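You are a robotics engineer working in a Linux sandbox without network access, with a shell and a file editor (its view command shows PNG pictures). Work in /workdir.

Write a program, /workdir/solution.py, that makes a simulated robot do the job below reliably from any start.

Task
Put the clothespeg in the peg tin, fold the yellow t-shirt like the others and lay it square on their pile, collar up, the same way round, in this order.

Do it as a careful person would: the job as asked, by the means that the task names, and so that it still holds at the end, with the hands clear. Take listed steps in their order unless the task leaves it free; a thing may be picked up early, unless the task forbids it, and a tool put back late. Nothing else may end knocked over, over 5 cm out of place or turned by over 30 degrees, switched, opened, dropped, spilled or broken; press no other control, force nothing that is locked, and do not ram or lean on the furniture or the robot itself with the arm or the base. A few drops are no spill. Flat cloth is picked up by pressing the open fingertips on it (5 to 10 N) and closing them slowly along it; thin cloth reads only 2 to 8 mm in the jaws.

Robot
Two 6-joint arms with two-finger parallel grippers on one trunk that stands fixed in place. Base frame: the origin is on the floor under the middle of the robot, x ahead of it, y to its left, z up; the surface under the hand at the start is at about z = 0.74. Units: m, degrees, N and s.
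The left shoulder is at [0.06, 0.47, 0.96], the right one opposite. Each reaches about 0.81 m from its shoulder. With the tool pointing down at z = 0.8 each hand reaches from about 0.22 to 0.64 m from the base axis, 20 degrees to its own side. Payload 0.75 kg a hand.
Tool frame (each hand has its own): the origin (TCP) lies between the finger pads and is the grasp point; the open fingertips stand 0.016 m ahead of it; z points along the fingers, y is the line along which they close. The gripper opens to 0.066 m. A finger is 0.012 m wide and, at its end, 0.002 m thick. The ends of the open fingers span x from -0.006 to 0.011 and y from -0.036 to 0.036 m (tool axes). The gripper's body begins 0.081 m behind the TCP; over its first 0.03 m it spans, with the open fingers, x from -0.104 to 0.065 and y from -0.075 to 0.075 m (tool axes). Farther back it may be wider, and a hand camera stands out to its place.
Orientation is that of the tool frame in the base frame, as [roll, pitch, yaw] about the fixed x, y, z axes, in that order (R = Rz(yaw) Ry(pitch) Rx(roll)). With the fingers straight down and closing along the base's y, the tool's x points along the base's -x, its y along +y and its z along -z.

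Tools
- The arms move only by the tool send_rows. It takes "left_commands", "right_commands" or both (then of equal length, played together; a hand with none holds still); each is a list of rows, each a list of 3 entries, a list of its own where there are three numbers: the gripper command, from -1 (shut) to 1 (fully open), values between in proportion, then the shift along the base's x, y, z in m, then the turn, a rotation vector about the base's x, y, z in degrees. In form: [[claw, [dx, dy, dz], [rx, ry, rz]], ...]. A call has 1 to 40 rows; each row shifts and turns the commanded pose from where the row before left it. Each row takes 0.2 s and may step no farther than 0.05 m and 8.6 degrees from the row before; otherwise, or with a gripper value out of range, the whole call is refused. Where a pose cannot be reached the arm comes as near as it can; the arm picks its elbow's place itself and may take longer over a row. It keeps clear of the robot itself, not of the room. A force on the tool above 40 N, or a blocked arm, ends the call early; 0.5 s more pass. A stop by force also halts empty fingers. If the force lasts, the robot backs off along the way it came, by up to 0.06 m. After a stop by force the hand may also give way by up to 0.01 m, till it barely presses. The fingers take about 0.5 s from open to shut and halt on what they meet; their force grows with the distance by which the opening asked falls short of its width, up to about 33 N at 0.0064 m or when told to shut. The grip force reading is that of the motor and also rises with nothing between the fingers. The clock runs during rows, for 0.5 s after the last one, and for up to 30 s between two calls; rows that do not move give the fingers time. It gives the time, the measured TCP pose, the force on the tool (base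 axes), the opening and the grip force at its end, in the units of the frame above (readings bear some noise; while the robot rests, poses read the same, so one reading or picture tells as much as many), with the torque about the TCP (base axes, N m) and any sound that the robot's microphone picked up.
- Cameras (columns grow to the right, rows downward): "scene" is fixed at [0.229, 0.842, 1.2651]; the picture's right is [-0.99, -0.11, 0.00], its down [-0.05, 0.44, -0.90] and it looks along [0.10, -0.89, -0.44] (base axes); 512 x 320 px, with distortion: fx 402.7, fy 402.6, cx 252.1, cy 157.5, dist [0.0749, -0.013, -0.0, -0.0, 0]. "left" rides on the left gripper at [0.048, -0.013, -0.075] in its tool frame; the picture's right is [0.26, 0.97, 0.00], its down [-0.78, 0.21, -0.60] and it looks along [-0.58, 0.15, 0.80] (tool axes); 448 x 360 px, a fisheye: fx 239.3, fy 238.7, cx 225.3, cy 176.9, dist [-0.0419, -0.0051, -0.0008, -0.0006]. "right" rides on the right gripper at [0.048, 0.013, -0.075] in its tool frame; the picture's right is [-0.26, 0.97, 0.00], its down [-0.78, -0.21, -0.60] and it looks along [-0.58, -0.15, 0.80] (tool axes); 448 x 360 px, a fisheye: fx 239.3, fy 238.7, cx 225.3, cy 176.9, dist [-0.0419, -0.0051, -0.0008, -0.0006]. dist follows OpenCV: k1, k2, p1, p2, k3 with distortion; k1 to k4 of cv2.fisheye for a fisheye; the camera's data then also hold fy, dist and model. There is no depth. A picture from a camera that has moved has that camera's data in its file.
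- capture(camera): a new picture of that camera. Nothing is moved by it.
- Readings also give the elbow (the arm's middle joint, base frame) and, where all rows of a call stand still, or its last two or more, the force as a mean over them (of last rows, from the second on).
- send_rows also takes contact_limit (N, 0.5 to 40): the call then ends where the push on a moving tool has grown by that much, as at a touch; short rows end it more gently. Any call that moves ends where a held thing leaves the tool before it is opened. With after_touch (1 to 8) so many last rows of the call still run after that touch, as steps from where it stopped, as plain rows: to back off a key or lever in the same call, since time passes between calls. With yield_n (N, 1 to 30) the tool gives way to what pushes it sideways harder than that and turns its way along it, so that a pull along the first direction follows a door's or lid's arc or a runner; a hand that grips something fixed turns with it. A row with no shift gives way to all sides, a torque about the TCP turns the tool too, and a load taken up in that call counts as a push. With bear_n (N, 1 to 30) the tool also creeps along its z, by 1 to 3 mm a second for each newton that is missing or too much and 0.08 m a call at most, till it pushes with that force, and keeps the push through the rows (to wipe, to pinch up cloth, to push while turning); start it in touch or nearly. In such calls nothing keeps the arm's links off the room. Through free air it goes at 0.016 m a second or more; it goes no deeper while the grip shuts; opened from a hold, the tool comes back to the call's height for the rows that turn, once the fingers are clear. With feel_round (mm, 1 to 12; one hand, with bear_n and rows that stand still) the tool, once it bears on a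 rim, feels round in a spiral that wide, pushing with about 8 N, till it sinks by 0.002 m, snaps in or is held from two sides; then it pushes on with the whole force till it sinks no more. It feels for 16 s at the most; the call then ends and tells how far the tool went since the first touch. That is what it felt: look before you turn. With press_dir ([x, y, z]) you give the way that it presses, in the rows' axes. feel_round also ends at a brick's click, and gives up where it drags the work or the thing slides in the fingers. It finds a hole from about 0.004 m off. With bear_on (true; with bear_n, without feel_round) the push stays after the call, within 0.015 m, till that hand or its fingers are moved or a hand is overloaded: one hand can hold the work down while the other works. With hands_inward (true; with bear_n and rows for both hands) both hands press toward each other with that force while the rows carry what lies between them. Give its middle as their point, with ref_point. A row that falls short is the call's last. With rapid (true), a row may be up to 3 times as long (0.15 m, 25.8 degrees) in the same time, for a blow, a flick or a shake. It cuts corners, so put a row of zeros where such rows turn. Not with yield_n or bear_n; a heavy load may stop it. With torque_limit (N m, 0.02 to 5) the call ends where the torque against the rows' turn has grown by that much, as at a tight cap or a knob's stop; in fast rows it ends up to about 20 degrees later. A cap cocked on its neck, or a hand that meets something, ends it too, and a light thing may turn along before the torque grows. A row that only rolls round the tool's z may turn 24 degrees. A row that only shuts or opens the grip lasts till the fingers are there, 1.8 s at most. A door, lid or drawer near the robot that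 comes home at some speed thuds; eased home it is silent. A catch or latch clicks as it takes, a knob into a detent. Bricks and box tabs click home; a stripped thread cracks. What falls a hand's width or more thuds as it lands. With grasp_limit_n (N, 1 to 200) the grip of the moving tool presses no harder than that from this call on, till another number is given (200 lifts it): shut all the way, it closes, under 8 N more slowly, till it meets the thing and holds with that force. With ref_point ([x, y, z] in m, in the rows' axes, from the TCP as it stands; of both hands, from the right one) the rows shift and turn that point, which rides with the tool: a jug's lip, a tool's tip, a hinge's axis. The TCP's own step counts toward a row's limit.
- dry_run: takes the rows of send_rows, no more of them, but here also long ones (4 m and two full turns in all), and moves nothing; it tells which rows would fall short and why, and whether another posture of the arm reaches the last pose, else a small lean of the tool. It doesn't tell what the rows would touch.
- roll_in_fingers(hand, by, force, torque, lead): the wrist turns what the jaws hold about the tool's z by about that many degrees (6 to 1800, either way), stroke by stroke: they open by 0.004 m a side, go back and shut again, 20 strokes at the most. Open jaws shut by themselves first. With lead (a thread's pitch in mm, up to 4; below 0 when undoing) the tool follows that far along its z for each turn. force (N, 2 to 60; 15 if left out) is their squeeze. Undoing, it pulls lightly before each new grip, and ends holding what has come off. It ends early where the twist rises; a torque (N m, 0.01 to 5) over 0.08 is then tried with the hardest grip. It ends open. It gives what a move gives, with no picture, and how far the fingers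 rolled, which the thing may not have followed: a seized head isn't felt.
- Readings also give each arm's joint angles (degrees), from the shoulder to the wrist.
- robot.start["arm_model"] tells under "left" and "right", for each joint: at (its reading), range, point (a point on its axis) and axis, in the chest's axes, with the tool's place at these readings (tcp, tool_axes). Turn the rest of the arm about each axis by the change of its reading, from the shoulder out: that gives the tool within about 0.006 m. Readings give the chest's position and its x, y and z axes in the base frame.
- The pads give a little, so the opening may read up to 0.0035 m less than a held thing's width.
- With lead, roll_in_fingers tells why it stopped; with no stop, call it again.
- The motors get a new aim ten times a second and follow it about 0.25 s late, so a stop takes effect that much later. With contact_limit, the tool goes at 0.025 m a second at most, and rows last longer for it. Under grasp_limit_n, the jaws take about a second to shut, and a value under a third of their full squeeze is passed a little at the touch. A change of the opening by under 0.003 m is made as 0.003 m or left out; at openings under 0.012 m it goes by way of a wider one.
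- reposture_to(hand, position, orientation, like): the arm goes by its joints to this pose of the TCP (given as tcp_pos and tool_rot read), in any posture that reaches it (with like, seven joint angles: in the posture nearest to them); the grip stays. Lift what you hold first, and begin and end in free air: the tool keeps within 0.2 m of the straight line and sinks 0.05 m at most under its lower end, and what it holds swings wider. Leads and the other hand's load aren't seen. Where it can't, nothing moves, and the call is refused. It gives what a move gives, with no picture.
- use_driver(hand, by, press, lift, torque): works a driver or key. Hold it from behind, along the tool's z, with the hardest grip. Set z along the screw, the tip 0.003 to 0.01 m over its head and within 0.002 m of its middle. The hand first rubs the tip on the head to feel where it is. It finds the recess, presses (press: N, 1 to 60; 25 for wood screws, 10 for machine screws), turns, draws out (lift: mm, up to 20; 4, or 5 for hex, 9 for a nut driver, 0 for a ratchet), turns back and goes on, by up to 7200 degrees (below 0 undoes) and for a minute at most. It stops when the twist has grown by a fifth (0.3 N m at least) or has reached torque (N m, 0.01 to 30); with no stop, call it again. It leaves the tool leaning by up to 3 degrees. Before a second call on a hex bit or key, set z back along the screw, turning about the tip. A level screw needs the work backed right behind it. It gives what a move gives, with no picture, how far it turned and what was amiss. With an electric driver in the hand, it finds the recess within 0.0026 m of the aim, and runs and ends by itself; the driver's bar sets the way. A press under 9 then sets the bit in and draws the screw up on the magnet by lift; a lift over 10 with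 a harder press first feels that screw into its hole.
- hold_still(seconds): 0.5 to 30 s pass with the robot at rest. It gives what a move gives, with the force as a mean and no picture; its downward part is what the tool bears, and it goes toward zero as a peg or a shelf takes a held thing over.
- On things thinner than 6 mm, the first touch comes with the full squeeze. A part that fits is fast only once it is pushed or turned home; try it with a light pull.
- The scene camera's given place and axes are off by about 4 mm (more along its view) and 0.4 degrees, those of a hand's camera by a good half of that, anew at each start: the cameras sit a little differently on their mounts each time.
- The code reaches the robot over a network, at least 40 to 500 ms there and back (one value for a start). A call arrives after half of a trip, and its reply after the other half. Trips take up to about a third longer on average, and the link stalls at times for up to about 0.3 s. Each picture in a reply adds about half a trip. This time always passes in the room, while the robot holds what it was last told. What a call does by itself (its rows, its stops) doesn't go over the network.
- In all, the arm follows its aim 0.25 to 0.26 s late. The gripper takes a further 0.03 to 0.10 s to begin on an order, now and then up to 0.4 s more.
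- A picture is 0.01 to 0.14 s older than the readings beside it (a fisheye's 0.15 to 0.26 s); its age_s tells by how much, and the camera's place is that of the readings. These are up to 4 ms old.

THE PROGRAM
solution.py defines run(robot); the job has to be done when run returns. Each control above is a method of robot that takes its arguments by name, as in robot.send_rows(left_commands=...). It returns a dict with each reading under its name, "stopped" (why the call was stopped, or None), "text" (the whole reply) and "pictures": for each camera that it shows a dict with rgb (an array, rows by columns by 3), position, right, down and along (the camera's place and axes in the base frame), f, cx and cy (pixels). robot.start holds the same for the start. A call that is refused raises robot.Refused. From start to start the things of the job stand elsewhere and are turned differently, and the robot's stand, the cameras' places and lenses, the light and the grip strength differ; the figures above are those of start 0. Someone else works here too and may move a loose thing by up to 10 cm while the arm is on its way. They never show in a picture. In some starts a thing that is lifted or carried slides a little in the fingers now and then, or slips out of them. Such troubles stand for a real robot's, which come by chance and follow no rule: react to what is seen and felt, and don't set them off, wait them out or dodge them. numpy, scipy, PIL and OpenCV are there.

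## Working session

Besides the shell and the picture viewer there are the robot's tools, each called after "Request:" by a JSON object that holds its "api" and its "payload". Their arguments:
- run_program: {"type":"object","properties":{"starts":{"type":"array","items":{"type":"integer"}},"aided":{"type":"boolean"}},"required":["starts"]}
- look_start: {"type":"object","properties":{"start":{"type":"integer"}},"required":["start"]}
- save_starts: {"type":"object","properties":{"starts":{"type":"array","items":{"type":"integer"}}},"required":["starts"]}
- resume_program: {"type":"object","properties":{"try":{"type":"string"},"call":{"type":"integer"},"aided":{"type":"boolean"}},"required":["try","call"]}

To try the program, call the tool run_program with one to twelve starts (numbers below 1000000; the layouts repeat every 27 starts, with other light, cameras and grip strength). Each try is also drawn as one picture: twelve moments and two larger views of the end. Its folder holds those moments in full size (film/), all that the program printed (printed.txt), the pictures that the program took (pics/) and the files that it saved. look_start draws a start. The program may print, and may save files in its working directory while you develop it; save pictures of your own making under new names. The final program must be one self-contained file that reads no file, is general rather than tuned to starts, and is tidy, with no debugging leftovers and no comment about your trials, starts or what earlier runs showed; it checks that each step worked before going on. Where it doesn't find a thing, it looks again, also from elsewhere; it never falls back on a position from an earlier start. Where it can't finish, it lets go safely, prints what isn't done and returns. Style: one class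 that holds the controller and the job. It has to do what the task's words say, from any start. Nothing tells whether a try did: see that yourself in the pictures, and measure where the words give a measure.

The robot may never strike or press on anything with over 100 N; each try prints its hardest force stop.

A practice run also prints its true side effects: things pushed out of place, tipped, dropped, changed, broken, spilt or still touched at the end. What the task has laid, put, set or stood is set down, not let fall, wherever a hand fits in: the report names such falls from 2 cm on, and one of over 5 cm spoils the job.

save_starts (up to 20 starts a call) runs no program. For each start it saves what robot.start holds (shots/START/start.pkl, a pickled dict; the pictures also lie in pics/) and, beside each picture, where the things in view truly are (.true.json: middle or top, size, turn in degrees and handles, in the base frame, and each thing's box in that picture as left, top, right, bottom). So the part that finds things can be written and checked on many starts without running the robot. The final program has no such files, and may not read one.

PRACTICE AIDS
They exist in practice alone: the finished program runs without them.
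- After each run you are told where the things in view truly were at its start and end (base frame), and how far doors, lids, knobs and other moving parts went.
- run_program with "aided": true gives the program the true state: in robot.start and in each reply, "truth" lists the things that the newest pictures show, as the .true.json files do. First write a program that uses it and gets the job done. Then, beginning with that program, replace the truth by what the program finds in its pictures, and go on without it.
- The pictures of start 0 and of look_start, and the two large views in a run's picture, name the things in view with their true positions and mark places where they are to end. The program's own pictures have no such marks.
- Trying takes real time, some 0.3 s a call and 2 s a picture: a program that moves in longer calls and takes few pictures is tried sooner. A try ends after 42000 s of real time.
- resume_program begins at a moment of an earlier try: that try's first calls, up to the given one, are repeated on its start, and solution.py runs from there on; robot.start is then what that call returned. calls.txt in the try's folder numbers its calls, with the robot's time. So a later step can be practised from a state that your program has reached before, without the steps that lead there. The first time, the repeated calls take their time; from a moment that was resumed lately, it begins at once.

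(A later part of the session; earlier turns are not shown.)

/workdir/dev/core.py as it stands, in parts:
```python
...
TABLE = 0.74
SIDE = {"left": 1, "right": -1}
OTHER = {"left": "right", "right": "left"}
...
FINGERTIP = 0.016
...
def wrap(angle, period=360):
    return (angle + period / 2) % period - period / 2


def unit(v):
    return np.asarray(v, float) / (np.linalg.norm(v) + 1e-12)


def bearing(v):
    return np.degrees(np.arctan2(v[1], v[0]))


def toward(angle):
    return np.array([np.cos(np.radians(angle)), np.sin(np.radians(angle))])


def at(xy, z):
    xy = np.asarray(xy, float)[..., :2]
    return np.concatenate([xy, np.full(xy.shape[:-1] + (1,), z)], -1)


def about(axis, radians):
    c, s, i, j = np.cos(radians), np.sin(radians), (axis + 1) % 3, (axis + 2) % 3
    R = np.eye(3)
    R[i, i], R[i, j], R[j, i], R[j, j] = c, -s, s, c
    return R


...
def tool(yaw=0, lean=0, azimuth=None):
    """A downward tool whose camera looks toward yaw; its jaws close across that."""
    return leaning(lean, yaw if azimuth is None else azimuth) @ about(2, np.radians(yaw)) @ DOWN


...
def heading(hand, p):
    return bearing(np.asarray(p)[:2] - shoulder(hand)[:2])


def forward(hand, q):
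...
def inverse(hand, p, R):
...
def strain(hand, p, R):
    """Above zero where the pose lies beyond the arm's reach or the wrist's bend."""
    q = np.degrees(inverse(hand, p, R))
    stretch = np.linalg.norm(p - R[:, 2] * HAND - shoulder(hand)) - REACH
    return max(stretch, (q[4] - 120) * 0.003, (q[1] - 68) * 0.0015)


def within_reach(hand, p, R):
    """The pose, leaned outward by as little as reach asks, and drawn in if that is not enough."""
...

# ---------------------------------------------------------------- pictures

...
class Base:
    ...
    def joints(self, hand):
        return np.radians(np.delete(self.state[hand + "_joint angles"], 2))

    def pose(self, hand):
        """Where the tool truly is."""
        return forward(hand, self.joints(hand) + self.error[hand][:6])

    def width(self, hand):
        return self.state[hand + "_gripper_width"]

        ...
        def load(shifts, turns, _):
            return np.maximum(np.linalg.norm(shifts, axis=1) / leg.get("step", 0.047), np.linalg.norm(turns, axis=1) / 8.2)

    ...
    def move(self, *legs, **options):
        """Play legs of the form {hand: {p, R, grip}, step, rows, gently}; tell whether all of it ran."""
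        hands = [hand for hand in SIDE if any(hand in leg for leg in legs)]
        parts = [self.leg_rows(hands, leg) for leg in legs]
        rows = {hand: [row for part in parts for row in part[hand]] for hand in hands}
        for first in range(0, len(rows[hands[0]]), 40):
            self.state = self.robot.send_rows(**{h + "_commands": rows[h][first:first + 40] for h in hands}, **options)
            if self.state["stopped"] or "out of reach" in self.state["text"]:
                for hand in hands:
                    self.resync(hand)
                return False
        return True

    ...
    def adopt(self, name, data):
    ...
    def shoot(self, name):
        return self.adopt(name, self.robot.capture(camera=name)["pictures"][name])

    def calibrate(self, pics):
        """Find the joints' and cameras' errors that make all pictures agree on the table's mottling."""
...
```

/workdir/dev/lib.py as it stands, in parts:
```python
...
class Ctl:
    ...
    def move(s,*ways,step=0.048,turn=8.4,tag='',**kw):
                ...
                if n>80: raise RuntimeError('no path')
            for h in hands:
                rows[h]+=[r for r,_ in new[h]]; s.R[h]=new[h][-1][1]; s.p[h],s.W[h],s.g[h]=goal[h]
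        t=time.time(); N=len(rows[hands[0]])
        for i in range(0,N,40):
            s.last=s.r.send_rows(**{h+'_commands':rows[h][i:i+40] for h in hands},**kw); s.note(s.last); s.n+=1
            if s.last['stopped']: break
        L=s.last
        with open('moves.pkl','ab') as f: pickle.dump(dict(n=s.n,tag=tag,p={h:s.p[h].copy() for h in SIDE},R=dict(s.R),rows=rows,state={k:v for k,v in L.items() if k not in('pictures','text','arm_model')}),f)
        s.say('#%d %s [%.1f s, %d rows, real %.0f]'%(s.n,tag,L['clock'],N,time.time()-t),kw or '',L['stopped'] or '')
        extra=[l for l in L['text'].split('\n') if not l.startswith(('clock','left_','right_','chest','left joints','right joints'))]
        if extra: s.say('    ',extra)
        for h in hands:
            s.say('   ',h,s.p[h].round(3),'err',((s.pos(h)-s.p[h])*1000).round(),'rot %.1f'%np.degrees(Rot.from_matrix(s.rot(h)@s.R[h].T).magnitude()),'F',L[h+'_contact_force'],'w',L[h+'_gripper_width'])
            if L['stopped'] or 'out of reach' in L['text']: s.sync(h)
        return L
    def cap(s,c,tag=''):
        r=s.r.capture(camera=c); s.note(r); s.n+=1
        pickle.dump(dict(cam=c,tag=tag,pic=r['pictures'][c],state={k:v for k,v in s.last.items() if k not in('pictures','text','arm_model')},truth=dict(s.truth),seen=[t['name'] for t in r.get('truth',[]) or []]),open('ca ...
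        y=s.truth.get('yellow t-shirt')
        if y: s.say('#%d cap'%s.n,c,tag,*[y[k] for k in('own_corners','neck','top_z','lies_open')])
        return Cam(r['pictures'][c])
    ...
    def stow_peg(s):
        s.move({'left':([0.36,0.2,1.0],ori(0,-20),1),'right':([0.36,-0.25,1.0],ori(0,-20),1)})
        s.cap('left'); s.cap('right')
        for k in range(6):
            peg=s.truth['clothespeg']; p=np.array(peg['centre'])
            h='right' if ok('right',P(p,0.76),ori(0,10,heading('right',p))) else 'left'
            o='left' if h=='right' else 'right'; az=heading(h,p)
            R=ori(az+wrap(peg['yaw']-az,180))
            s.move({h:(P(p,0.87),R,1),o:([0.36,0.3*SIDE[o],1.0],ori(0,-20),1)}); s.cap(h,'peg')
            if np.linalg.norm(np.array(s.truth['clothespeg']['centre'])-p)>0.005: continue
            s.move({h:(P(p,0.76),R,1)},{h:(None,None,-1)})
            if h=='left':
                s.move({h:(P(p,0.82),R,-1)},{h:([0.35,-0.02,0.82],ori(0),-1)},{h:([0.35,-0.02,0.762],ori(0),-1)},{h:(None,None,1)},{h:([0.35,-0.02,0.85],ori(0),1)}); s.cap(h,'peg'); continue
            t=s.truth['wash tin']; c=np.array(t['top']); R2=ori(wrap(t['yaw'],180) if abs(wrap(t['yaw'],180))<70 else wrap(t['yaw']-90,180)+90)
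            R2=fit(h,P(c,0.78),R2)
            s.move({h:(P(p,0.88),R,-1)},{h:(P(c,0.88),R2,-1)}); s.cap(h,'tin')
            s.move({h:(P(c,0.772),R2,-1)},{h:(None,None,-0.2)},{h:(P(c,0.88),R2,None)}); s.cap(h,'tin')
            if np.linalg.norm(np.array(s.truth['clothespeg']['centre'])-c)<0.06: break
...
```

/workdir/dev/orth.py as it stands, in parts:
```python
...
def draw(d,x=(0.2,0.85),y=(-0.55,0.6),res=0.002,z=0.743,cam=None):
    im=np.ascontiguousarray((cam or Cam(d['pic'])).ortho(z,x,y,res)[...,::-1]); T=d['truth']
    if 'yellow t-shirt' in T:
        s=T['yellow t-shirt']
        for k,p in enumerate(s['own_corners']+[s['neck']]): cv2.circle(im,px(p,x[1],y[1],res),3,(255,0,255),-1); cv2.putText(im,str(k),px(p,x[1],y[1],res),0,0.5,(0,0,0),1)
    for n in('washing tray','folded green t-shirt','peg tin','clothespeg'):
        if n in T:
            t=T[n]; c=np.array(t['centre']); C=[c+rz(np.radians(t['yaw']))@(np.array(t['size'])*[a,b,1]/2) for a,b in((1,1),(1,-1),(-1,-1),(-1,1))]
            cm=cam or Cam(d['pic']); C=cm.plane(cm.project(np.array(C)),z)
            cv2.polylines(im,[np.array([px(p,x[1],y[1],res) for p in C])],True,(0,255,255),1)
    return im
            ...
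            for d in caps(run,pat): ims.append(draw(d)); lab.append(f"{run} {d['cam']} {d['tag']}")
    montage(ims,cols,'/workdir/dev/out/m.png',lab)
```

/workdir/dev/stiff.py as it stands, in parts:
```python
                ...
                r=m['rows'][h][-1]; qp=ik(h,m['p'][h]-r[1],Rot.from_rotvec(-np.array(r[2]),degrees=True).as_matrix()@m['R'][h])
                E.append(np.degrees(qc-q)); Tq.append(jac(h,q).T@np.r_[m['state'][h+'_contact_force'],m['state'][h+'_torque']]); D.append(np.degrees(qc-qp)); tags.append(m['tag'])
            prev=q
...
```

```bash
cd /workdir/dev; cat > devjob.py <<'E'
import time, pickle, os
from core import *
class Link:
    """Logs every call."""
    def __init__(s,robot):
        s.r=robot; s.start=robot.start; s.Refused=robot.Refused; s.n=0; s.truth={}; s.f=open('log.txt','w'); s.note(robot.start); s.tag=''; s.job=None; s.last=robot.start
    def note(s,r):
        for t in r.get('truth',[]) or []: s.truth[t['name']]=t
    def say(s,*a): print(*a,file=s.f,flush=True)
    def send_rows(s,**kw):
        t=time.time(); L=s.last=s.r.send_rows(**kw); s.n+=1; s.note(L); hands=[h for h in SIDE if h+'_commands' in kw]
        line='#%d %s [%.1f s, %d rows, real %.0f] %s'%(s.n,s.tag,L['clock'],len(kw[hands[0]+'_commands']),time.time()-t,L['stopped'] or '')
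        for h in hands:
            J=s.job; p,R=forward(h,np.radians(np.delete(L[h+'_joint angles'],2))+J.error[h][:6])
            line+=' | %s %s e%s lean %.0f F%s w%.1f'%(h[0],J.aim[h].p.round(3).tolist(),((p-J.aim[h].p)*1000).round().astype(int).tolist(),np.degrees(np.arccos(-R[2,2])),np.round(L[h+'_contact_force']).astype(int).tolist(),L[h+'_gripper_width']*1000)
        extra=[l for l in L['text'].split('\n') if not l.startswith(('clock','left_','right_','chest','left joints','right joints'))]
        s.say(line.replace(', ',','),*extra); return L
    def capture(s,camera):
        r=s.r.capture(camera=camera); s.n+=1; s.note(r)
        pickle.dump(dict(cam=camera,tag=s.tag,pic=r['pictures'][camera],error=s.job.error if s.job else None,mount=s.job.mount if s.job else None,state={k:v for k,v in s.last.items() if k not in('pictures','text','arm_model')},truth=dict(s.truth)),open('cap%03d_%s_%s.pkl'%(s.n,camera,s.tag),'wb'))
        return r
    def __getattr__(s,k): return getattr(s.r,k)
def pinch_tool(hand,xy,closing,slack=40,z=TABLE):
    best=None; az=heading(hand,xy)
    for dev in np.arange(-slack,slack+1,10):
        yaw=az+wrap(closing+dev-90-az,180)
        for lean in range(0,46,3):
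            R=tool(yaw,lean)
            if strain(hand,at(xy,z)-R[:,2]*FINGERTIP,R)<-0.003:
                if best is None or abs(dev)+0.7*lean<best[0]: best=(abs(dev)+0.7*lean,R)
                break
    if best is None: return within_reach(hand,at(xy,z+0.012),tool(az))[1]
    return best[1]
def grip_for(w): return w/0.033-1
class Dev(Base):
    def __init__(s,robot,saved=None):
        s.L=Link(robot); Base.__init__(s,s.L); s.L.job=s; s.T=s.L.truth; s.say=s.L.say
        if saved:
            S=pickle.load(open(saved,'rb')); s.__dict__.update(S['job']); s.T.update(S['truth']); s.L.n=S['n']
    def save(s,name): pickle.dump(dict(job={k:v for k,v in s.__dict__.items() if k not in('L','robot','state','T','say')},truth=dict(s.T),n=s.L.n),open(name+'.sav','wb')); s.say('saved',name,'at call',s.L.n)
    def tag(s,t): s.L.tag=t
    def K(s):
        y=s.T['yellow t-shirt']; return np.array(y['own_corners']+[y['neck'],y['centre']])
    def report(s):
        y=s.T['yellow t-shirt']; s.say('   shirt',*[y[k] for k in('own_corners','neck','top_z','lies_open')])
    def calib(s):
        s.tag('cal'); pics=[s.adopt(n,d) for n,d in s.robot.start['pictures'].items()]
        for p,yaw,lean,az in (([0.36,0.2,1.08],-20,-15,-20),([0.46,0.3,1.02],-110,15,-50),([0.5,0.36,1.1],10,10,10),([0.42,0.18,1.0],50,-20,50),([0.33,0.25,1.12],-45,10,-45)):
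            s.move({h:dict(p=np.array(p)*[1,k,1],R=tool(yaw*k,lean,az*k)) for h,k in SIDE.items()})
            pics+=[s.shoot(h) for h in SIDE]
        pics.append(s.shoot('scene'))
        s.say('calibrated',s.calibrate(pics),*[np.degrees(s.error[h][:6]).round(1) for h in SIDE])
        for h in SIDE: s.aim[h].p,s.aim[h].R=forward(h,inverse(h,*s.command[h])+s.error[h][:6])
    def park(s,h): return {h:dict(p=[0.33,0.33*SIDE[h],1.02],R=tool(-20*SIDE[h]))}
    def stow_peg(s):
        s.tag('peg')
        for k in range(6):
            peg=s.T['clothespeg']; p=np.array(peg['centre'])
            h='right' if strain('right',at(p,0.76),tool(heading('right',p),10))<0 else 'left'; az=heading(h,p)
            R=tool(az+wrap(peg['yaw']-az,180))
            s.move({h:dict(p=at(p,0.87),R=R,grip=1),**s.park(OTHER[h])}); s.shoot(h)
            if np.linalg.norm(np.array(s.T['clothespeg']['centre'])-p)>0.005: continue
            s.move({h:dict(p=at(p,0.757))},{h:dict(grip=-1)})
            if h=='left':
                s.move({h:dict(p=at(p,0.84))},{h:dict(p=[0.35,-0.02,0.84],R=tool(0))},{h:dict(p=[0.35,-0.02,0.759])},{h:dict(grip=1)},{h:dict(p=[0.35,-0.02,0.87])}); s.shoot(h); continue
            t=s.T['wash tin']; c=np.array(t['top']); R2=within_reach(h,at(c,0.77),tool(wrap(t['yaw']-20,180)+20))[1]
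            s.move({h:dict(p=at(p,0.88))},{h:dict(p=at(c,0.88),R=R2)}); s.shoot(h)
            s.move({h:dict(p=at(c,0.77))},{h:dict(grip=-0.2)},{h:dict(p=at(c,0.9))}); s.shoot(h)
            if np.linalg.norm(np.array(s.T['clothespeg']['centre'])-c)<0.06: break
    def slide_tray(s,dy):
        s.tag('tray'); tr=s.T['washing tray']; a=wrap(tr['yaw']+90,180); g=np.array(tr['centre'][:2])-toward(a)*0.133; h='left'
        s.move({h:dict(p=at(g,0.88),R=tool(a-90),grip=0.2),**s.park('right')})
        s.move({h:dict(p=at(g,0.774))},{h:dict(grip=-1)},{h:dict(p=at(g+[0,dy],0.778))},{h:dict(grip=0.2)},{h:dict(p=at(g+[0,dy],0.94))}); s.shoot(h)
    def look(s,tag,mid,hands=tuple(SIDE),far=True):
        s.tag(tag)
        for p,yaw,lean in (([0.37,0.17,1.12],-25,0),([0.5,0.19,1.08],-30,10))[:1+far]:
            s.move({h:dict(p=[p[0],mid+p[1]*SIDE[h],p[2]],R=tool(yaw*SIDE[h],lean),grip=1) for h in hands})
            for h in hands: s.shoot(h)
        s.shoot('scene'); s.report()
    def pinch(s,goals,opening=0.06,press=0.007,z=TABLE,rows=3):
        tip=lambda h,d: at(goals[h][0],z+d)-goals[h][1][:,2]*FINGERTIP
        s.tag('hover'); s.move({h:dict(p=tip(h,0.11),R=goals[h][1],grip=grip_for(opening)) for h in goals},{h:dict(p=tip(h,0.045)) for h in goals})
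        miss={h:np.clip(s.pose(h)[0]-tip(h,0.045),-0.015,0.015)*[1,1,0] for h in goals}
        s.tag('pinch'); s.move({h:dict(p=tip(h,0.002)-miss[h]) for h in goals},{h:dict(p=tip(h,0.002-press)-miss[h]) for h in goals},
              {**{h:dict(p=tip(h,-0.001-press)-miss[h],grip=-1) for h in goals},'rows':rows,'gently':True})
    def release(s,hands,up=0.1,away=None):
        s.move({h:dict(grip=0.5) for h in hands},{h:dict(p=s.aim[h].p+[0,0,up]+(away[h] if away else 0)) for h in hands})
    def stretch(s,width,most):
        s.tag('stretch')
        while True:
            a,b=s.aim['left'].p,s.aim['right'].p; u=unit(a-b); c=(a+b)/2
            s.move({h:dict(p=c+u*SIDE[h]*width/2) for h in SIDE})
            pull=(np.array(s.state['right_contact_force'])-s.state['left_contact_force'])@u; gap=(s.pose('left')[0]-s.pose('right')[0])@u
            s.say('   gap %.3f of %.3f pull %.1f'%(gap,width,pull))
            if width-gap>0.016 or width>=most: return width
            width+=0.025
    def to_diag(s,mid):
        T=s.T; y=np.array(T['yellow t-shirt']['centre']); a=np.radians(T['washing tray']['yaw']+106); g=y+about(2,a)@[0.01,0.018,0]; h='left'
        s.tag('heap'); s.move({h:dict(p=at(g,0.95),R=tool(0),grip=1)})
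        s.move({h:dict(p=at(g,0.83))},{h:dict(grip=-1)},{h:dict(p=at(g,1.2))},{h:dict(p=[0.42,mid-0.09,1.16],R=tool(-30))},{h:dict(p=[0.42,mid-0.08,1.10])},{h:dict(p=[0.50,mid+0.2,0.80])},{h:dict(grip=1)},{h:dict(p=[0.50,mid+0.2,0.92])})
        s.look('strip1',mid,far=False)
        K=s.K(); i=int(np.argmax(np.linalg.norm(K[:2,:2]-K[4,:2],axis=1))); d=unit(K[5,:2]-K[i,:2]); p=K[i,:2]+d*0.018; h='right'
        s.pinch({h:(p,pinch_tool(h,p,bearing(d)+90))})
        s.tag('hang'); s.move({h:dict(p=at(p,0.85))},{h:dict(p=[0.42,mid+0.03,1.30],R=tool(45)),'left':dict(p=[0.3,0.42,1.05],R=tool(-60,25))})
        s.shoot('left'); s.shoot('scene'); s.report(); K=s.K(); length=s.pose(h)[0][2]-K[:5,2].min()
        s.tag('lay'); s.move({h:dict(p=[0.42,mid+0.06,TABLE+length-0.02])},{h:dict(p=[0.47,mid-0.22,TABLE+length-0.28])})
        s.look('strip2',mid,('left',),far=False)
        K=s.K(); j=int(np.argmax(K[:5,1])); d=unit(s.pose(h)[0][:2]-K[j,:2]); p=K[j,:2]+d*0.018; h='left'
        s.pinch({h:(p,pinch_tool(h,p,bearing(d)+90))})
        s.tag('spread'); s.move({h:dict(p=at(p,0.85))},{k:dict(p=[0.42,mid+0.2*SIDE[k],1.1],R=tool(-25*SIDE[k])) for k in SIDE})
        w=s.stretch(0.44,0.53)/2-0.01
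        s.tag('lay'); s.move({k:dict(p=[0.33,mid+w*SIDE[k],1.04]) for k in SIDE},{k:dict(p=[0.62,mid+w*SIDE[k],0.795]) for k in SIDE}); s.release(SIDE)
        s.look('diag',mid); return i,j
E
cat > ../solution.py <<'E'
import sys; sys.path.insert(0,'/workdir/dev')
from devjob import *
def run(robot):
    s=Dev(robot); T=s.T
    s.calib(); s.stow_peg()
    ty=T['washing tray']['centre'][1]; v=0 if ty<0.325 else 1 if ty<0.345 else 2
    s.slide_tray(0.16); mid=s.mid=0.04
    i,j=s.to_diag(mid); s.save('diag'); K=s.K()[:,:2]
    sh={k:K[4]+0.62*(K[k]-K[4]) for k in(2,3)}; u=unit(K[2]-K[3])
    if v<2:
        o=(2,3) if K[2,1]>K[3,1] else (3,2)
        s.pinch({h:(sh[k],pinch_tool(h,sh[k],bearing(u)+90*v)) for h,k in zip(SIDE,o)},opening=0.05)
        w=np.linalg.norm(sh[2]-sh[3])/2-0.02*(1-v)
        s.tag('lift'); s.move({h:dict(p=at(s.aim[h].p,0.85)) for h in SIDE},{h:dict(p=[0.44,mid+w*SIDE[h],1.17],R=tool(90*(1-v)*-SIDE[h]*0.5)) for h in SIDE})
        w=s.stretch(2*w,2*w+0.02)/2-0.005; s.shoot('scene'); s.report()
        s.tag('lay'); s.move({h:dict(p=[0.27,mid+w*SIDE[h],1.10]) for h in SIDE},{h:dict(p=[0.61,mid+w*SIDE[h],0.78]) for h in SIDE}); s.release(SIDE)
    else:
        a=sh[5-j]; d=unit(K[5]-K[i]); b=K[i]+d*0.02
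        s.pinch({'left':(a,pinch_tool('left',a,bearing(u))),'right':(b,pinch_tool('right',b,bearing(d)+90))},opening=0.05)
        w=0.15
        s.tag('lift'); s.move({h:dict(p=at(s.aim[h].p,0.85)) for h in SIDE},{h:dict(p=[0.44,mid+w*SIDE[h],1.17],R=tool(-20*SIDE[h])) for h in SIDE})
        w=s.stretch(0.31,0.4)/2-0.005; s.shoot('scene'); s.report()
        s.tag('lay'); s.move({h:dict(p=[0.27,mid+w*SIDE[h],1.10]) for h in SIDE},{h:dict(p=[0.63,mid+w*SIDE[h],0.78]) for h in SIDE}); s.release(SIDE)
    s.look('flat',mid); s.save('flat')
E
```

```text
(no output)
```

Request:
{"api": "run_program", "payload": {"starts": [19,7,21], "aided": true}}

```text
start 19: the program ran to its end; ended at 131 s after 76 calls; force stops 0; side effects: none; picture: runs/008_start19/film.png
truly, at the start (base frame, m): clothespeg middle [0.391, 0.093, 0.748], turned -67.0 degrees; yellow t-shirt middle [0.465, 0.314, 0.777], its own corners (two of the hem, then the upper outer ends) [[0.449, 0.293, 0.745], [0.458, 0.345, 0.746], [0.431, 0.398, 0.745], [0.515, 0.267, 0.745]], the middle of its top edge [0.462, 0.34, 0.813], 18% lying open; washing tray middle [0.461, 0.321, 0.76], turned -91.0 degrees; folded green t-shirt middle [0.432, -0.345, 0.771], turned -74.0 degrees
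truly, at the end (base frame, m): clothespeg middle [0.679, -0.443, 0.752], turned 88.0 degrees; wash tin top [0.683, -0.432, 0.744], turned -95.0 degrees; yellow t-shirt middle [0.494, 0.039, 0.749], its own corners (two of the hem, then the upper outer ends) [[0.377, -0.129, 0.744], [0.386, 0.135, 0.746], [0.542, 0.186, 0.741], [0.558, -0.109, 0.759]], the middle of its top edge [0.561, 0.073, 0.757], 55% lying open; folded green t-shirt middle [0.432, -0.345, 0.771], turned -74.0 degrees; folded blue t-shirt middle [0.445, -0.344, 0.75], turned -77.0 degrees; washing tray middle [0.465, 0.443, 0.76], turned -95.0 degrees

start 7: the program ran to its end; ended at 118 s after 74 calls; force stops 1, the hardest at 49 N; side effects: none; picture: runs/008_start7/film.png
truly, at the start (base frame, m): clothespeg middle [0.403, 0.127, 0.748], turned -141.0 degrees; wash tin top [0.638, -0.36, 0.744], turned -86.0 degrees; yellow t-shirt middle [0.464, 0.33, 0.777], its own corners (two of the hem, then the upper outer ends) [[0.444, 0.315, 0.745], [0.467, 0.362, 0.746], [0.456, 0.421, 0.745], [0.499, 0.271, 0.745]], the middle of its top edge [0.469, 0.356, 0.813], 18% lying open; washing tray middle [0.463, 0.339, 0.76], turned -108.0 degrees; folded green t-shirt middle [0.414, -0.426, 0.771], turned -91.0 degrees; folded blue t-shirt middle [0.425, -0.436, 0.75], turned -94.0 degrees
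truly, at the end (base frame, m): clothespeg middle [0.635, -0.368, 0.752], turned -84.0 degrees; yellow t-shirt middle [0.356, 0.006, 0.763], its own corners (two of the hem, then the upper outer ends) [[0.312, -0.068, 0.742], [0.337, -0.026, 0.749], [0.285, 0.098, 0.747], [0.411, -0.004, 0.741]], the middle of its top edge [0.427, 0.145, 0.743], 28% lying open

start 21: the program crashed; ended at 119 s after 59 calls; force stops 0; side effects: none; picture: runs/008_start21/film.png
truly, at the start (base frame, m): clothespeg middle [0.498, 0.077, 0.748], turned 50.0 degrees; wash tin top [0.675, -0.385, 0.744], turned -129.0 degrees; yellow t-shirt middle [0.453, 0.358, 0.777], its own corners (two of the hem, then the upper outer ends) [[0.438, 0.338, 0.745], [0.445, 0.389, 0.746], [0.416, 0.441, 0.745], [0.505, 0.313, 0.745]], the middle of its top edge [0.449, 0.384, 0.813], 18% lying open; washing tray middle [0.449, 0.366, 0.76], turned -89.0 degrees; folded green t-shirt middle [0.424, -0.405, 0.771], turned -94.0 degrees; folded blue t-shirt middle [0.434, -0.417, 0.75], turned -96.0 degrees
truly, at the end (base frame, m): clothespeg middle [0.672, -0.39, 0.752], turned -129.0 degrees; wash tin top [0.675, -0.385, 0.744], turned -129.0 degrees; yellow t-shirt middle [0.563, 0.074, 0.745], its own corners (two of the hem, then the upper outer ends) [[0.659, -0.193, 0.745], [0.396, -0.067, 0.75], [0.408, 0.254, 0.751], [0.507, 0.084, 0.741]], the middle of its top edge [0.661, 0.257, 0.749], 69% lying open; folded green t-shirt middle [0.424, -0.405, 0.771], turned -94.0 degrees; washing tray middle [0.451, 0.486, 0.76], turned -92.0 degrees; folded blue t-shirt middle [0.434, -0.417, 0.75], turned -96.0 degrees; peg tin middle [0.675, -0.385, 0.762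], turned -129.0 degrees
Traceback (most recent call last):
  File "solution.py", line 18, in run
    a=sh[5-j]; d=unit(K[5]-K[i]); b=K[i]+d*0.02
      ~~^^^^^
KeyError: 1
```

```bash
cd /workdir; ls; ls runs dev; cat dev/core.py
```

```text
dev
pics
runs
shots
solution.py
start0
dev:
__pycache__
core.py
devjob.py
lib.py
montage.py
orth.py
out
reg.py
sheet.py
stiff.py
t.py

runs:
002_start1
004_start0
005_start2
005_start21
005_start8
006_start0
006_start1
006_start12
006_start2
006_start21
006_start7
007_start22
007_start24
007_start4
008_start19
008_start21
008_start7
from types import SimpleNamespace

import cv2
import numpy as np
from scipy import ndimage
from scipy.optimize import least_squares
from scipy.spatial.transform import Rotation

TABLE = 0.74
SIDE = {"left": 1, "right": -1}
OTHER = {"left": "right", "right": "left"}
UPPER_ARM, FOREARM, HAND, ELBOW_BEND = 0.3058, 0.3, 0.1997, np.radians(11.27)
FINGERTIP = 0.016
REACH = 0.594
DOWN = np.diag([-1.0, 1.0, -1.0])
FLANGE = np.array([[0, 0, 1.0], [0, 1, 0], [-1, 0, 0]])
OPEN, SHUT = 1.0, -1.0

CELL = 0.004
MAP_X, MAP_Y = np.meshgrid(np.arange(0.12, 1.0, CELL), np.arange(-0.8, 0.9, CELL), indexing="ij")
MAP = np.stack([MAP_X, MAP_Y], -1)


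# ---------------------------------------------------------------- geometry

def wrap(angle, period=360):
    return (angle + period / 2) % period - period / 2


def unit(v):
    return np.asarray(v, float) / (np.linalg.norm(v) + 1e-12)


def bearing(v):
    return np.degrees(np.arctan2(v[1], v[0]))


def toward(angle):
    return np.array([np.cos(np.radians(angle)), np.sin(np.radians(angle))])


def at(xy, z):
    xy = np.asarray(xy, float)[..., :2]
    return np.concatenate([xy, np.full(xy.shape[:-1] + (1,), z)], -1)


def about(axis, radians):
    c, s, i, j = np.cos(radians), np.sin(radians), (axis + 1) % 3, (axis + 2) % 3
    R = np.eye(3)
    R[i, i], R[i, j], R[j, i], R[j, j] = c, -s, s, c
    return R


def leaning(lean, azimuth):
    """The rotation that swings a downward tool's tip toward the azimuth."""
    return Rotation.from_rotvec(np.radians(lean) * at(toward(azimuth - 90), 0)).as_matrix()


def tool(yaw=0, lean=0, azimuth=None):
    """A downward tool whose camera looks toward yaw; its jaws close across that."""
    return leaning(lean, yaw if azimuth is None else azimuth) @ about(2, np.radians(yaw)) @ DOWN


# ---------------------------------------------------------------- the arms

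def shoulder(hand):
    return np.array([0.06, 0.47 * SIDE[hand], 0.96])


def heading(hand, p):
    return bearing(np.asarray(p)[:2] - shoulder(hand)[:2])


def forward(hand, q):
    s = SIDE[hand]
    waist = about(2, -s * q[0])
    fore = waist @ about(1, q[1] + q[2] - np.pi / 2)
    wrist = fore @ about(0, -s * q[3]) @ about(1, q[4]) @ about(0, -s * q[5])
    elbow = shoulder(hand) + (waist @ about(1, q[1] + ELBOW_BEND))[:, 2] * UPPER_ARM
    return elbow + fore[:, 0] * FOREARM + wrist[:, 0] * HAND, wrist @ FLANGE


def inverse(hand, p, R):
    s = SIDE[hand]
    w = p - R[:, 2] * HAND - shoulder(hand)
    d = np.linalg.norm(w)
    waist = np.arctan2(w[1], w[0])
    rise = np.arccos(np.clip((UPPER_ARM**2 + d * d - FOREARM**2) / (2 * UPPER_ARM * d), -1, 1))
    inner = np.arccos(np.clip((UPPER_ARM**2 + FOREARM**2 - d * d) / (2 * UPPER_ARM * FOREARM), -1, 1))
    q1 = np.arctan2(np.hypot(w[0], w[1]), w[2]) - rise - ELBOW_BEND
    q2 = np.pi - inner + ELBOW_BEND
    M = (about(2, waist) @ about(1, q1 + q2 - np.pi / 2)).T @ R @ FLANGE.T
    return np.array([-s * waist, q1, q2, -s * np.arctan2(M[1, 0], -M[2, 0]),
                     np.arccos(np.clip(M[0, 0], -1, 1)), -s * np.arctan2(M[0, 1], M[0, 2])])


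def strain(hand, p, R):
    """Above zero where the pose lies beyond the arm's reach or the wrist's bend."""
    q = np.degrees(inverse(hand, p, R))
    stretch = np.linalg.norm(p - R[:, 2] * HAND - shoulder(hand)) - REACH
    return max(stretch, (q[4] - 120) * 0.003, (q[1] - 68) * 0.0015)


def within_reach(hand, p, R):
    """The pose, leaned outward by as little as reach asks, and drawn in if that is not enough."""
    if strain(hand, p, R) <= 0:
        return p, R
    azimuth, offset = heading(hand, p), p - shoulder(hand)
    present = np.degrees(np.arctan2(R[:2, 2] @ toward(azimuth), -R[2, 2]))
    low, high = 0, max(0, 0.8 * np.degrees(np.arctan2(np.hypot(*offset[:2]), -offset[2])) - present)
    for _ in range(9):
        middle = (low + high) / 2
        low, high = (low, middle) if strain(hand, p, leaning(middle, azimuth) @ R) <= 0 else (middle, high)
    R = leaning(high, azimuth) @ R
    for _ in range(40):
        excess = strain(hand, p, R)
        if excess <= 1e-4:
            break
        p = p - at(toward(azimuth), 0) * excess
    return p, R


# ---------------------------------------------------------------- pictures

def picture(data):
    u, _, v = np.linalg.svd(np.array([data["right"], data["down"], data["along"]], float).T)
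    return SimpleNamespace(
        rgb=np.asarray(data["rgb"]), position=np.array(data["position"], float), R=u @ v,
        focal=np.array([data["f"], data.get("fy", data["f"])]), centre=np.array([data["cx"], data["cy"]]),
        dist=np.array(data.get("dist", np.zeros(5)), float), fisheye=data.get("model") == "fisheye")


def distortion(pic, t):
    k, t2 = pic.dist, np.minimum(t * t, 2.2)
    if pic.fisheye:
        return 1 + t2 * (k[0] + t2 * (k[1] + t2 * (k[2] + t2 * k[3])))
    return 1 + t2 * (k[0] + t2 * (k[1] + t2 * k[4]))


def project(pic, points):
    c = (points - pic.position) @ pic.R
    r = np.hypot(c[..., 0], c[..., 1]) + 1e-12
    t = np.arctan2(r, c[..., 2]) if pic.fisheye else r / np.maximum(c[..., 2], 1e-3)
    return c[..., :2] * (t * distortion(pic, t) / r)[..., None] * pic.focal + pic.centre


def rays(pic, pixels):
    xy = (pixels - pic.centre) / pic.focal
    d = np.hypot(xy[..., 0], xy[..., 1]) + 1e-12
    t = d
    for _ in range(10):
        t = d / distortion(pic, t)
    t = t if pic.fisheye else np.arctan(t)
    return np.concatenate([xy * (np.sin(t) / d)[..., None], np.cos(t)[..., None]], -1) @ pic.R.T


def on_level(origin, directions, z):
    return (origin + directions * (z - origin[2]) / np.minimum(directions[..., 2:], -1e-6))[..., :2]


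def rectify(pic, image, z, grid=MAP):
    """The image as seen from straight above, for what lies at height z."""
    uv = project(pic, at(grid, z)).astype(np.float32)
    return cv2.remap(np.asarray(image, np.float32), uv[..., 0], uv[..., 1], cv2.INTER_LINEAR)


def table_pixels(pic):
    rgb = cv2.GaussianBlur(pic.rgb.astype(np.float32), (0, 0), 1.2)
    light = rgb.sum(2) + 1
    blue = (rgb[..., 2] - rgb[..., 0]) / light
    sure = (blue > 0.06) & (light > 150)
    if not sure.any():
        return sure
    return (blue > 0.55 * np.median(blue[sure])) & (light > 0.55 * np.median(light[sure]))


def table_grain(pic):
    """The table top's mottling on the map, and where it is seen."""
    sight = at(MAP, TABLE) - pic.position
    sight /= np.linalg.norm(sight, axis=-1, keepdims=True)
    seen = rectify(pic, ndimage.binary_erosion(table_pixels(pic), iterations=3), TABLE) > 0.99
    seen = (seen & (sight @ pic.R[:, 2] > 0.45) & (sight[..., 2] < -0.33)).astype(np.float32)
    grey = np.log(cv2.GaussianBlur(pic.rgb.astype(np.float32), (0, 0), 0.8) @ np.float32([0.45, 0.4, 0.15]) + 5)
    grey = rectify(pic, grey, TABLE) * seen
    fine, coarse = (cv2.GaussianBlur(grey, (0, 0), s) / (cv2.GaussianBlur(seen, (0, 0), s) + 1e-4) for s in (0.9, 3))
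    grain = (fine - coarse) * seen
    spread = 1.48 * np.median(abs(grain[seen > 0])) + 1e-6 if seen.any() else 1
    return np.clip(grain / spread, -2.5, 2.5).astype(np.float32), seen


def match_grain(first, second, search, half=14, stride=12):
    """Pairs of map points at which two pictures show the same patch of the table."""
    (a, seen_a), (b, seen_b) = first, second
    size, pad = 2 * half + 1, half + search
    usable = (cv2.blur(seen_a, (size, size)) > 0.6) & (cv2.blur(seen_b, (size, size)) > 0.4)
    a, b, pairs = np.pad(a, half), np.pad(b, pad), []
    for i, j in np.argwhere(usable[::stride, ::stride]) * stride:
        score = cv2.matchTemplate(b[i:i + 2 * pad + 1, j:j + 2 * pad + 1], a[i:i + size, j:j + size], cv2.TM_CCORR)
        _, best, _, (v, u) = cv2.minMaxLoc(score)
        if not (0 < u < 2 * search and 0 < v < 2 * search) or best < 0.2 * size**2:
            continue
        before, after = score[[u - 1, u], [v, v - 1]], score[[u + 1, u], [v, v + 1]]
        shift = np.array([u, v]) - search + 0.5 * (before - after) / (before + after - 2 * best - 1e-6)
        score[max(0, u - 3):u + 4, max(0, v - 3):v + 4] = 0
        if score.max() < 0.72 * best:
            pairs.append([MAP[i, j], MAP[i, j] + shift * CELL])
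    return np.reshape(pairs, (-1, 2, 2))


class Base:
    def __init__(self, robot):
        self.robot, self.state = robot, robot.start
        self.error = {"left": np.zeros(12), "right": np.zeros(12), "scene": np.zeros(6)}
        self.mount, self.command, self.aim = {}, {}, {}
        for hand in SIDE:
            p, R = forward(hand, self.joints(hand))
            pic = picture(robot.start["pictures"][hand] if hand in robot.start.get("pictures", {})
                          else robot.capture(camera=hand)["pictures"][hand])
            self.mount[hand] = (R.T @ (pic.position - p), R.T @ pic.R)
            self.aim[hand] = SimpleNamespace(grip=OPEN)
            self.resync(hand)

    # ------------------------------------------------------------ moving

    def joints(self, hand):
        return np.radians(np.delete(self.state[hand + "_joint angles"], 2))

    def pose(self, hand):
        """Where the tool truly is."""
        return forward(hand, self.joints(hand) + self.error[hand][:6])

    def width(self, hand):
        return self.state[hand + "_gripper_width"]

    def resync(self, hand):
        self.command[hand] = forward(hand, self.joints(hand))
        self.aim[hand].p, self.aim[hand].R = self.pose(hand)

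    def leg_rows(self, hands, leg):
        """Rows for one straight leg, spaced evenly within the limits of a row."""
        shares, paths, grips = np.linspace(0, 1, 25), {}, {}
        for hand in hands:
            aim, goal = self.aim[hand], leg.get(hand, {})
            p, R, grip = np.asarray(goal.get("p", aim.p), float), goal.get("R", aim.R), goal.get("grip", aim.grip)
            roll = [inverse(hand, *within_reach(hand, *pose))[5] for pose in ((aim.p, aim.R), (p, R))]
            spin = -SIDE[hand] * (roll[1] - roll[0]) if abs(roll[1] - roll[0]) > 1.5 else 0
            turn = Rotation.from_matrix(R @ about(2, -spin) @ aim.R.T).as_rotvec()
            paths[hand] = (aim.p, p - aim.p, aim.R, turn, spin)
            grips[hand] = (aim.grip if leg.get("gently") else grip, grip)
            aim.p, aim.R, aim.grip = p, R, grip

        def commanded(hand, share):
            p, shift, R, turn, spin = paths[hand]
            R = Rotation.from_rotvec(turn * share).as_matrix() @ R @ about(2, spin * share)
            return forward(hand, inverse(hand, *within_reach(hand, p + shift * share, R)) - self.error[hand][:6])

        def steps(hand, shares):
            poses = [self.command[hand]] + [commanded(hand, share) for share in shares[1:]]
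            turns = Rotation.from_matrix([b[1] @ a[1].T for a, b in zip(poses, poses[1:])]).as_rotvec(degrees=True)
            return np.diff([p for p, _ in poses], axis=0), turns, poses[-1]

        def load(shifts, turns, _):
            return np.maximum(np.linalg.norm(shifts, axis=1) / leg.get("step", 0.047), np.linalg.norm(turns, axis=1) / 8.2)

        effort = np.r_[0, np.cumsum(np.max([load(*steps(hand, shares)) for hand in hands], axis=0) + 1e-6)]
        count = max(leg.get("rows", 1), int(np.ceil(effort[-1] - 0.01)))
        spaced = np.interp(np.linspace(0, effort[-1], count + 1), effort, shares)
        moves = {hand: steps(hand, spaced) for hand in hands}
        rows = {hand: [] for hand in hands}
        for i in range(count):
            parts = max(int(max(np.linalg.norm(m[0][i]) / (leg.get("step", 0.047) + 0.0029),
                                np.linalg.norm(m[1][i]) / 8.55)) + 1 for m in moves.values())
            for hand, (shifts, turns, _) in moves.items():
                grip = np.interp(i + 1, [0, count], grips[hand])
                rows[hand] += [[float(grip), (shifts[i] / parts).tolist(), (turns[i] / parts).tolist()]] * parts
        for hand in hands:
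            self.command[hand] = moves[hand][2]
        return rows

    def move(self, *legs, **options):
        """Play legs of the form {hand: {p, R, grip}, step, rows, gently}; tell whether all of it ran."""
        hands = [hand for hand in SIDE if any(hand in leg for leg in legs)]
        parts = [self.leg_rows(hands, leg) for leg in legs]
        rows = {hand: [row for part in parts for row in part[hand]] for hand in hands}
        for first in range(0, len(rows[hands[0]]), 40):
            self.state = self.robot.send_rows(**{h + "_commands": rows[h][first:first + 40] for h in hands}, **options)
            if self.state["stopped"] or "out of reach" in self.state["text"]:
                for hand in hands:
                    self.resync(hand)
                return False
        return True

    # ------------------------------------------------------------ seeing

    def place_camera(self, pic, error=None):
        """Set a picture's true viewpoint from its read one and the camera's errors."""
        e = self.error[pic.name] if error is None else error
        slip = Rotation.from_rotvec(e[-3:]).as_matrix()
        if pic.name == "scene":
            pic.position, pic.R = pic.read[0] + e[:3], pic.read[1] @ slip
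        else:
            p, R = forward(pic.name, pic.read + e[:6])
            offset, axes = self.mount[pic.name]
            pic.position, pic.R = p + R @ (offset + e[6:9]), R @ axes @ slip
        return pic

    def adopt(self, name, data):
        pic = picture(data)
        pic.name, pic.read = name, (pic.position, pic.R)
        if name != "scene":
            offset, axes = self.mount[name]
            R = pic.R @ axes.T
            pic.read = inverse(name, pic.position - R @ offset, R)
        return self.place_camera(pic)

    def shoot(self, name):
        return self.adopt(name, self.robot.capture(camera=name)["pictures"][name])

    def calibrate(self, pics):
        """Find the joints' and cameras' errors that make all pictures agree on the table's mottling."""
        arm = np.r_[np.radians([1.5, 0.7, 0.7, 4, 1.5, 3]), [0.0025] * 3, np.radians([0.2] * 3)]
        spread = np.r_[arm, arm, [0.005] * 3, np.radians([0.4] * 3)]
        parts = {"left": slice(0, 12), "right": slice(12, 24), "scene": slice(24, 30)}
        scaled = np.concatenate([self.error[name] for name in parts]) / spread
        agreeing = 0
        for search, tolerances in ((24, (0.03, 0.01, 0.004)), (8, (0.004,)), (4, (0.003,))):
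            grains, owners, sights = [table_grain(pic) for pic in pics], [], []
            for i in range(len(pics)):
                for j in range(i):
                    for pair in match_grain(grains[i], grains[j], search):
                        owners.append((i, j))
                        sights.append([(at(xy, TABLE) - pics[k].position) @ pics[k].R for xy, k in zip(pair, (i, j))])
            if len(owners) < 30:
                return False
            owners, sights = np.array(owners), np.array(sights)

            def gaps(x):
                for pic in pics:
                    self.place_camera(pic, (x * spread)[parts[pic.name]])
                origins = np.array([pic.position for pic in pics])[owners]
                lines = np.einsum("nkij,nkj->nki", np.array([pic.R for pic in pics])[owners], sights)
                points = origins + lines * (TABLE - origins[..., 2:]) / lines[..., 2:]
                return (points[:, 0] - points[:, 1])[:, :2]

            for tolerance in np.repeat(tolerances, 2):
                weight = 1 / np.sqrt(tolerance**2 + np.sum(gaps(scaled)**2, 1))[:, None] / np.sqrt(1 + len(owners) / 200)
                scaled = least_squares(lambda x: np.r_[(gaps(x) * weight).ravel(), x], scaled, max_nfev=4).x
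            agreeing = np.mean(np.linalg.norm(gaps(scaled), axis=1) < 0.005)
        self.error = {name: (scaled * spread)[part] for name, part in parts.items()}
        return agreeing > 0.6
```

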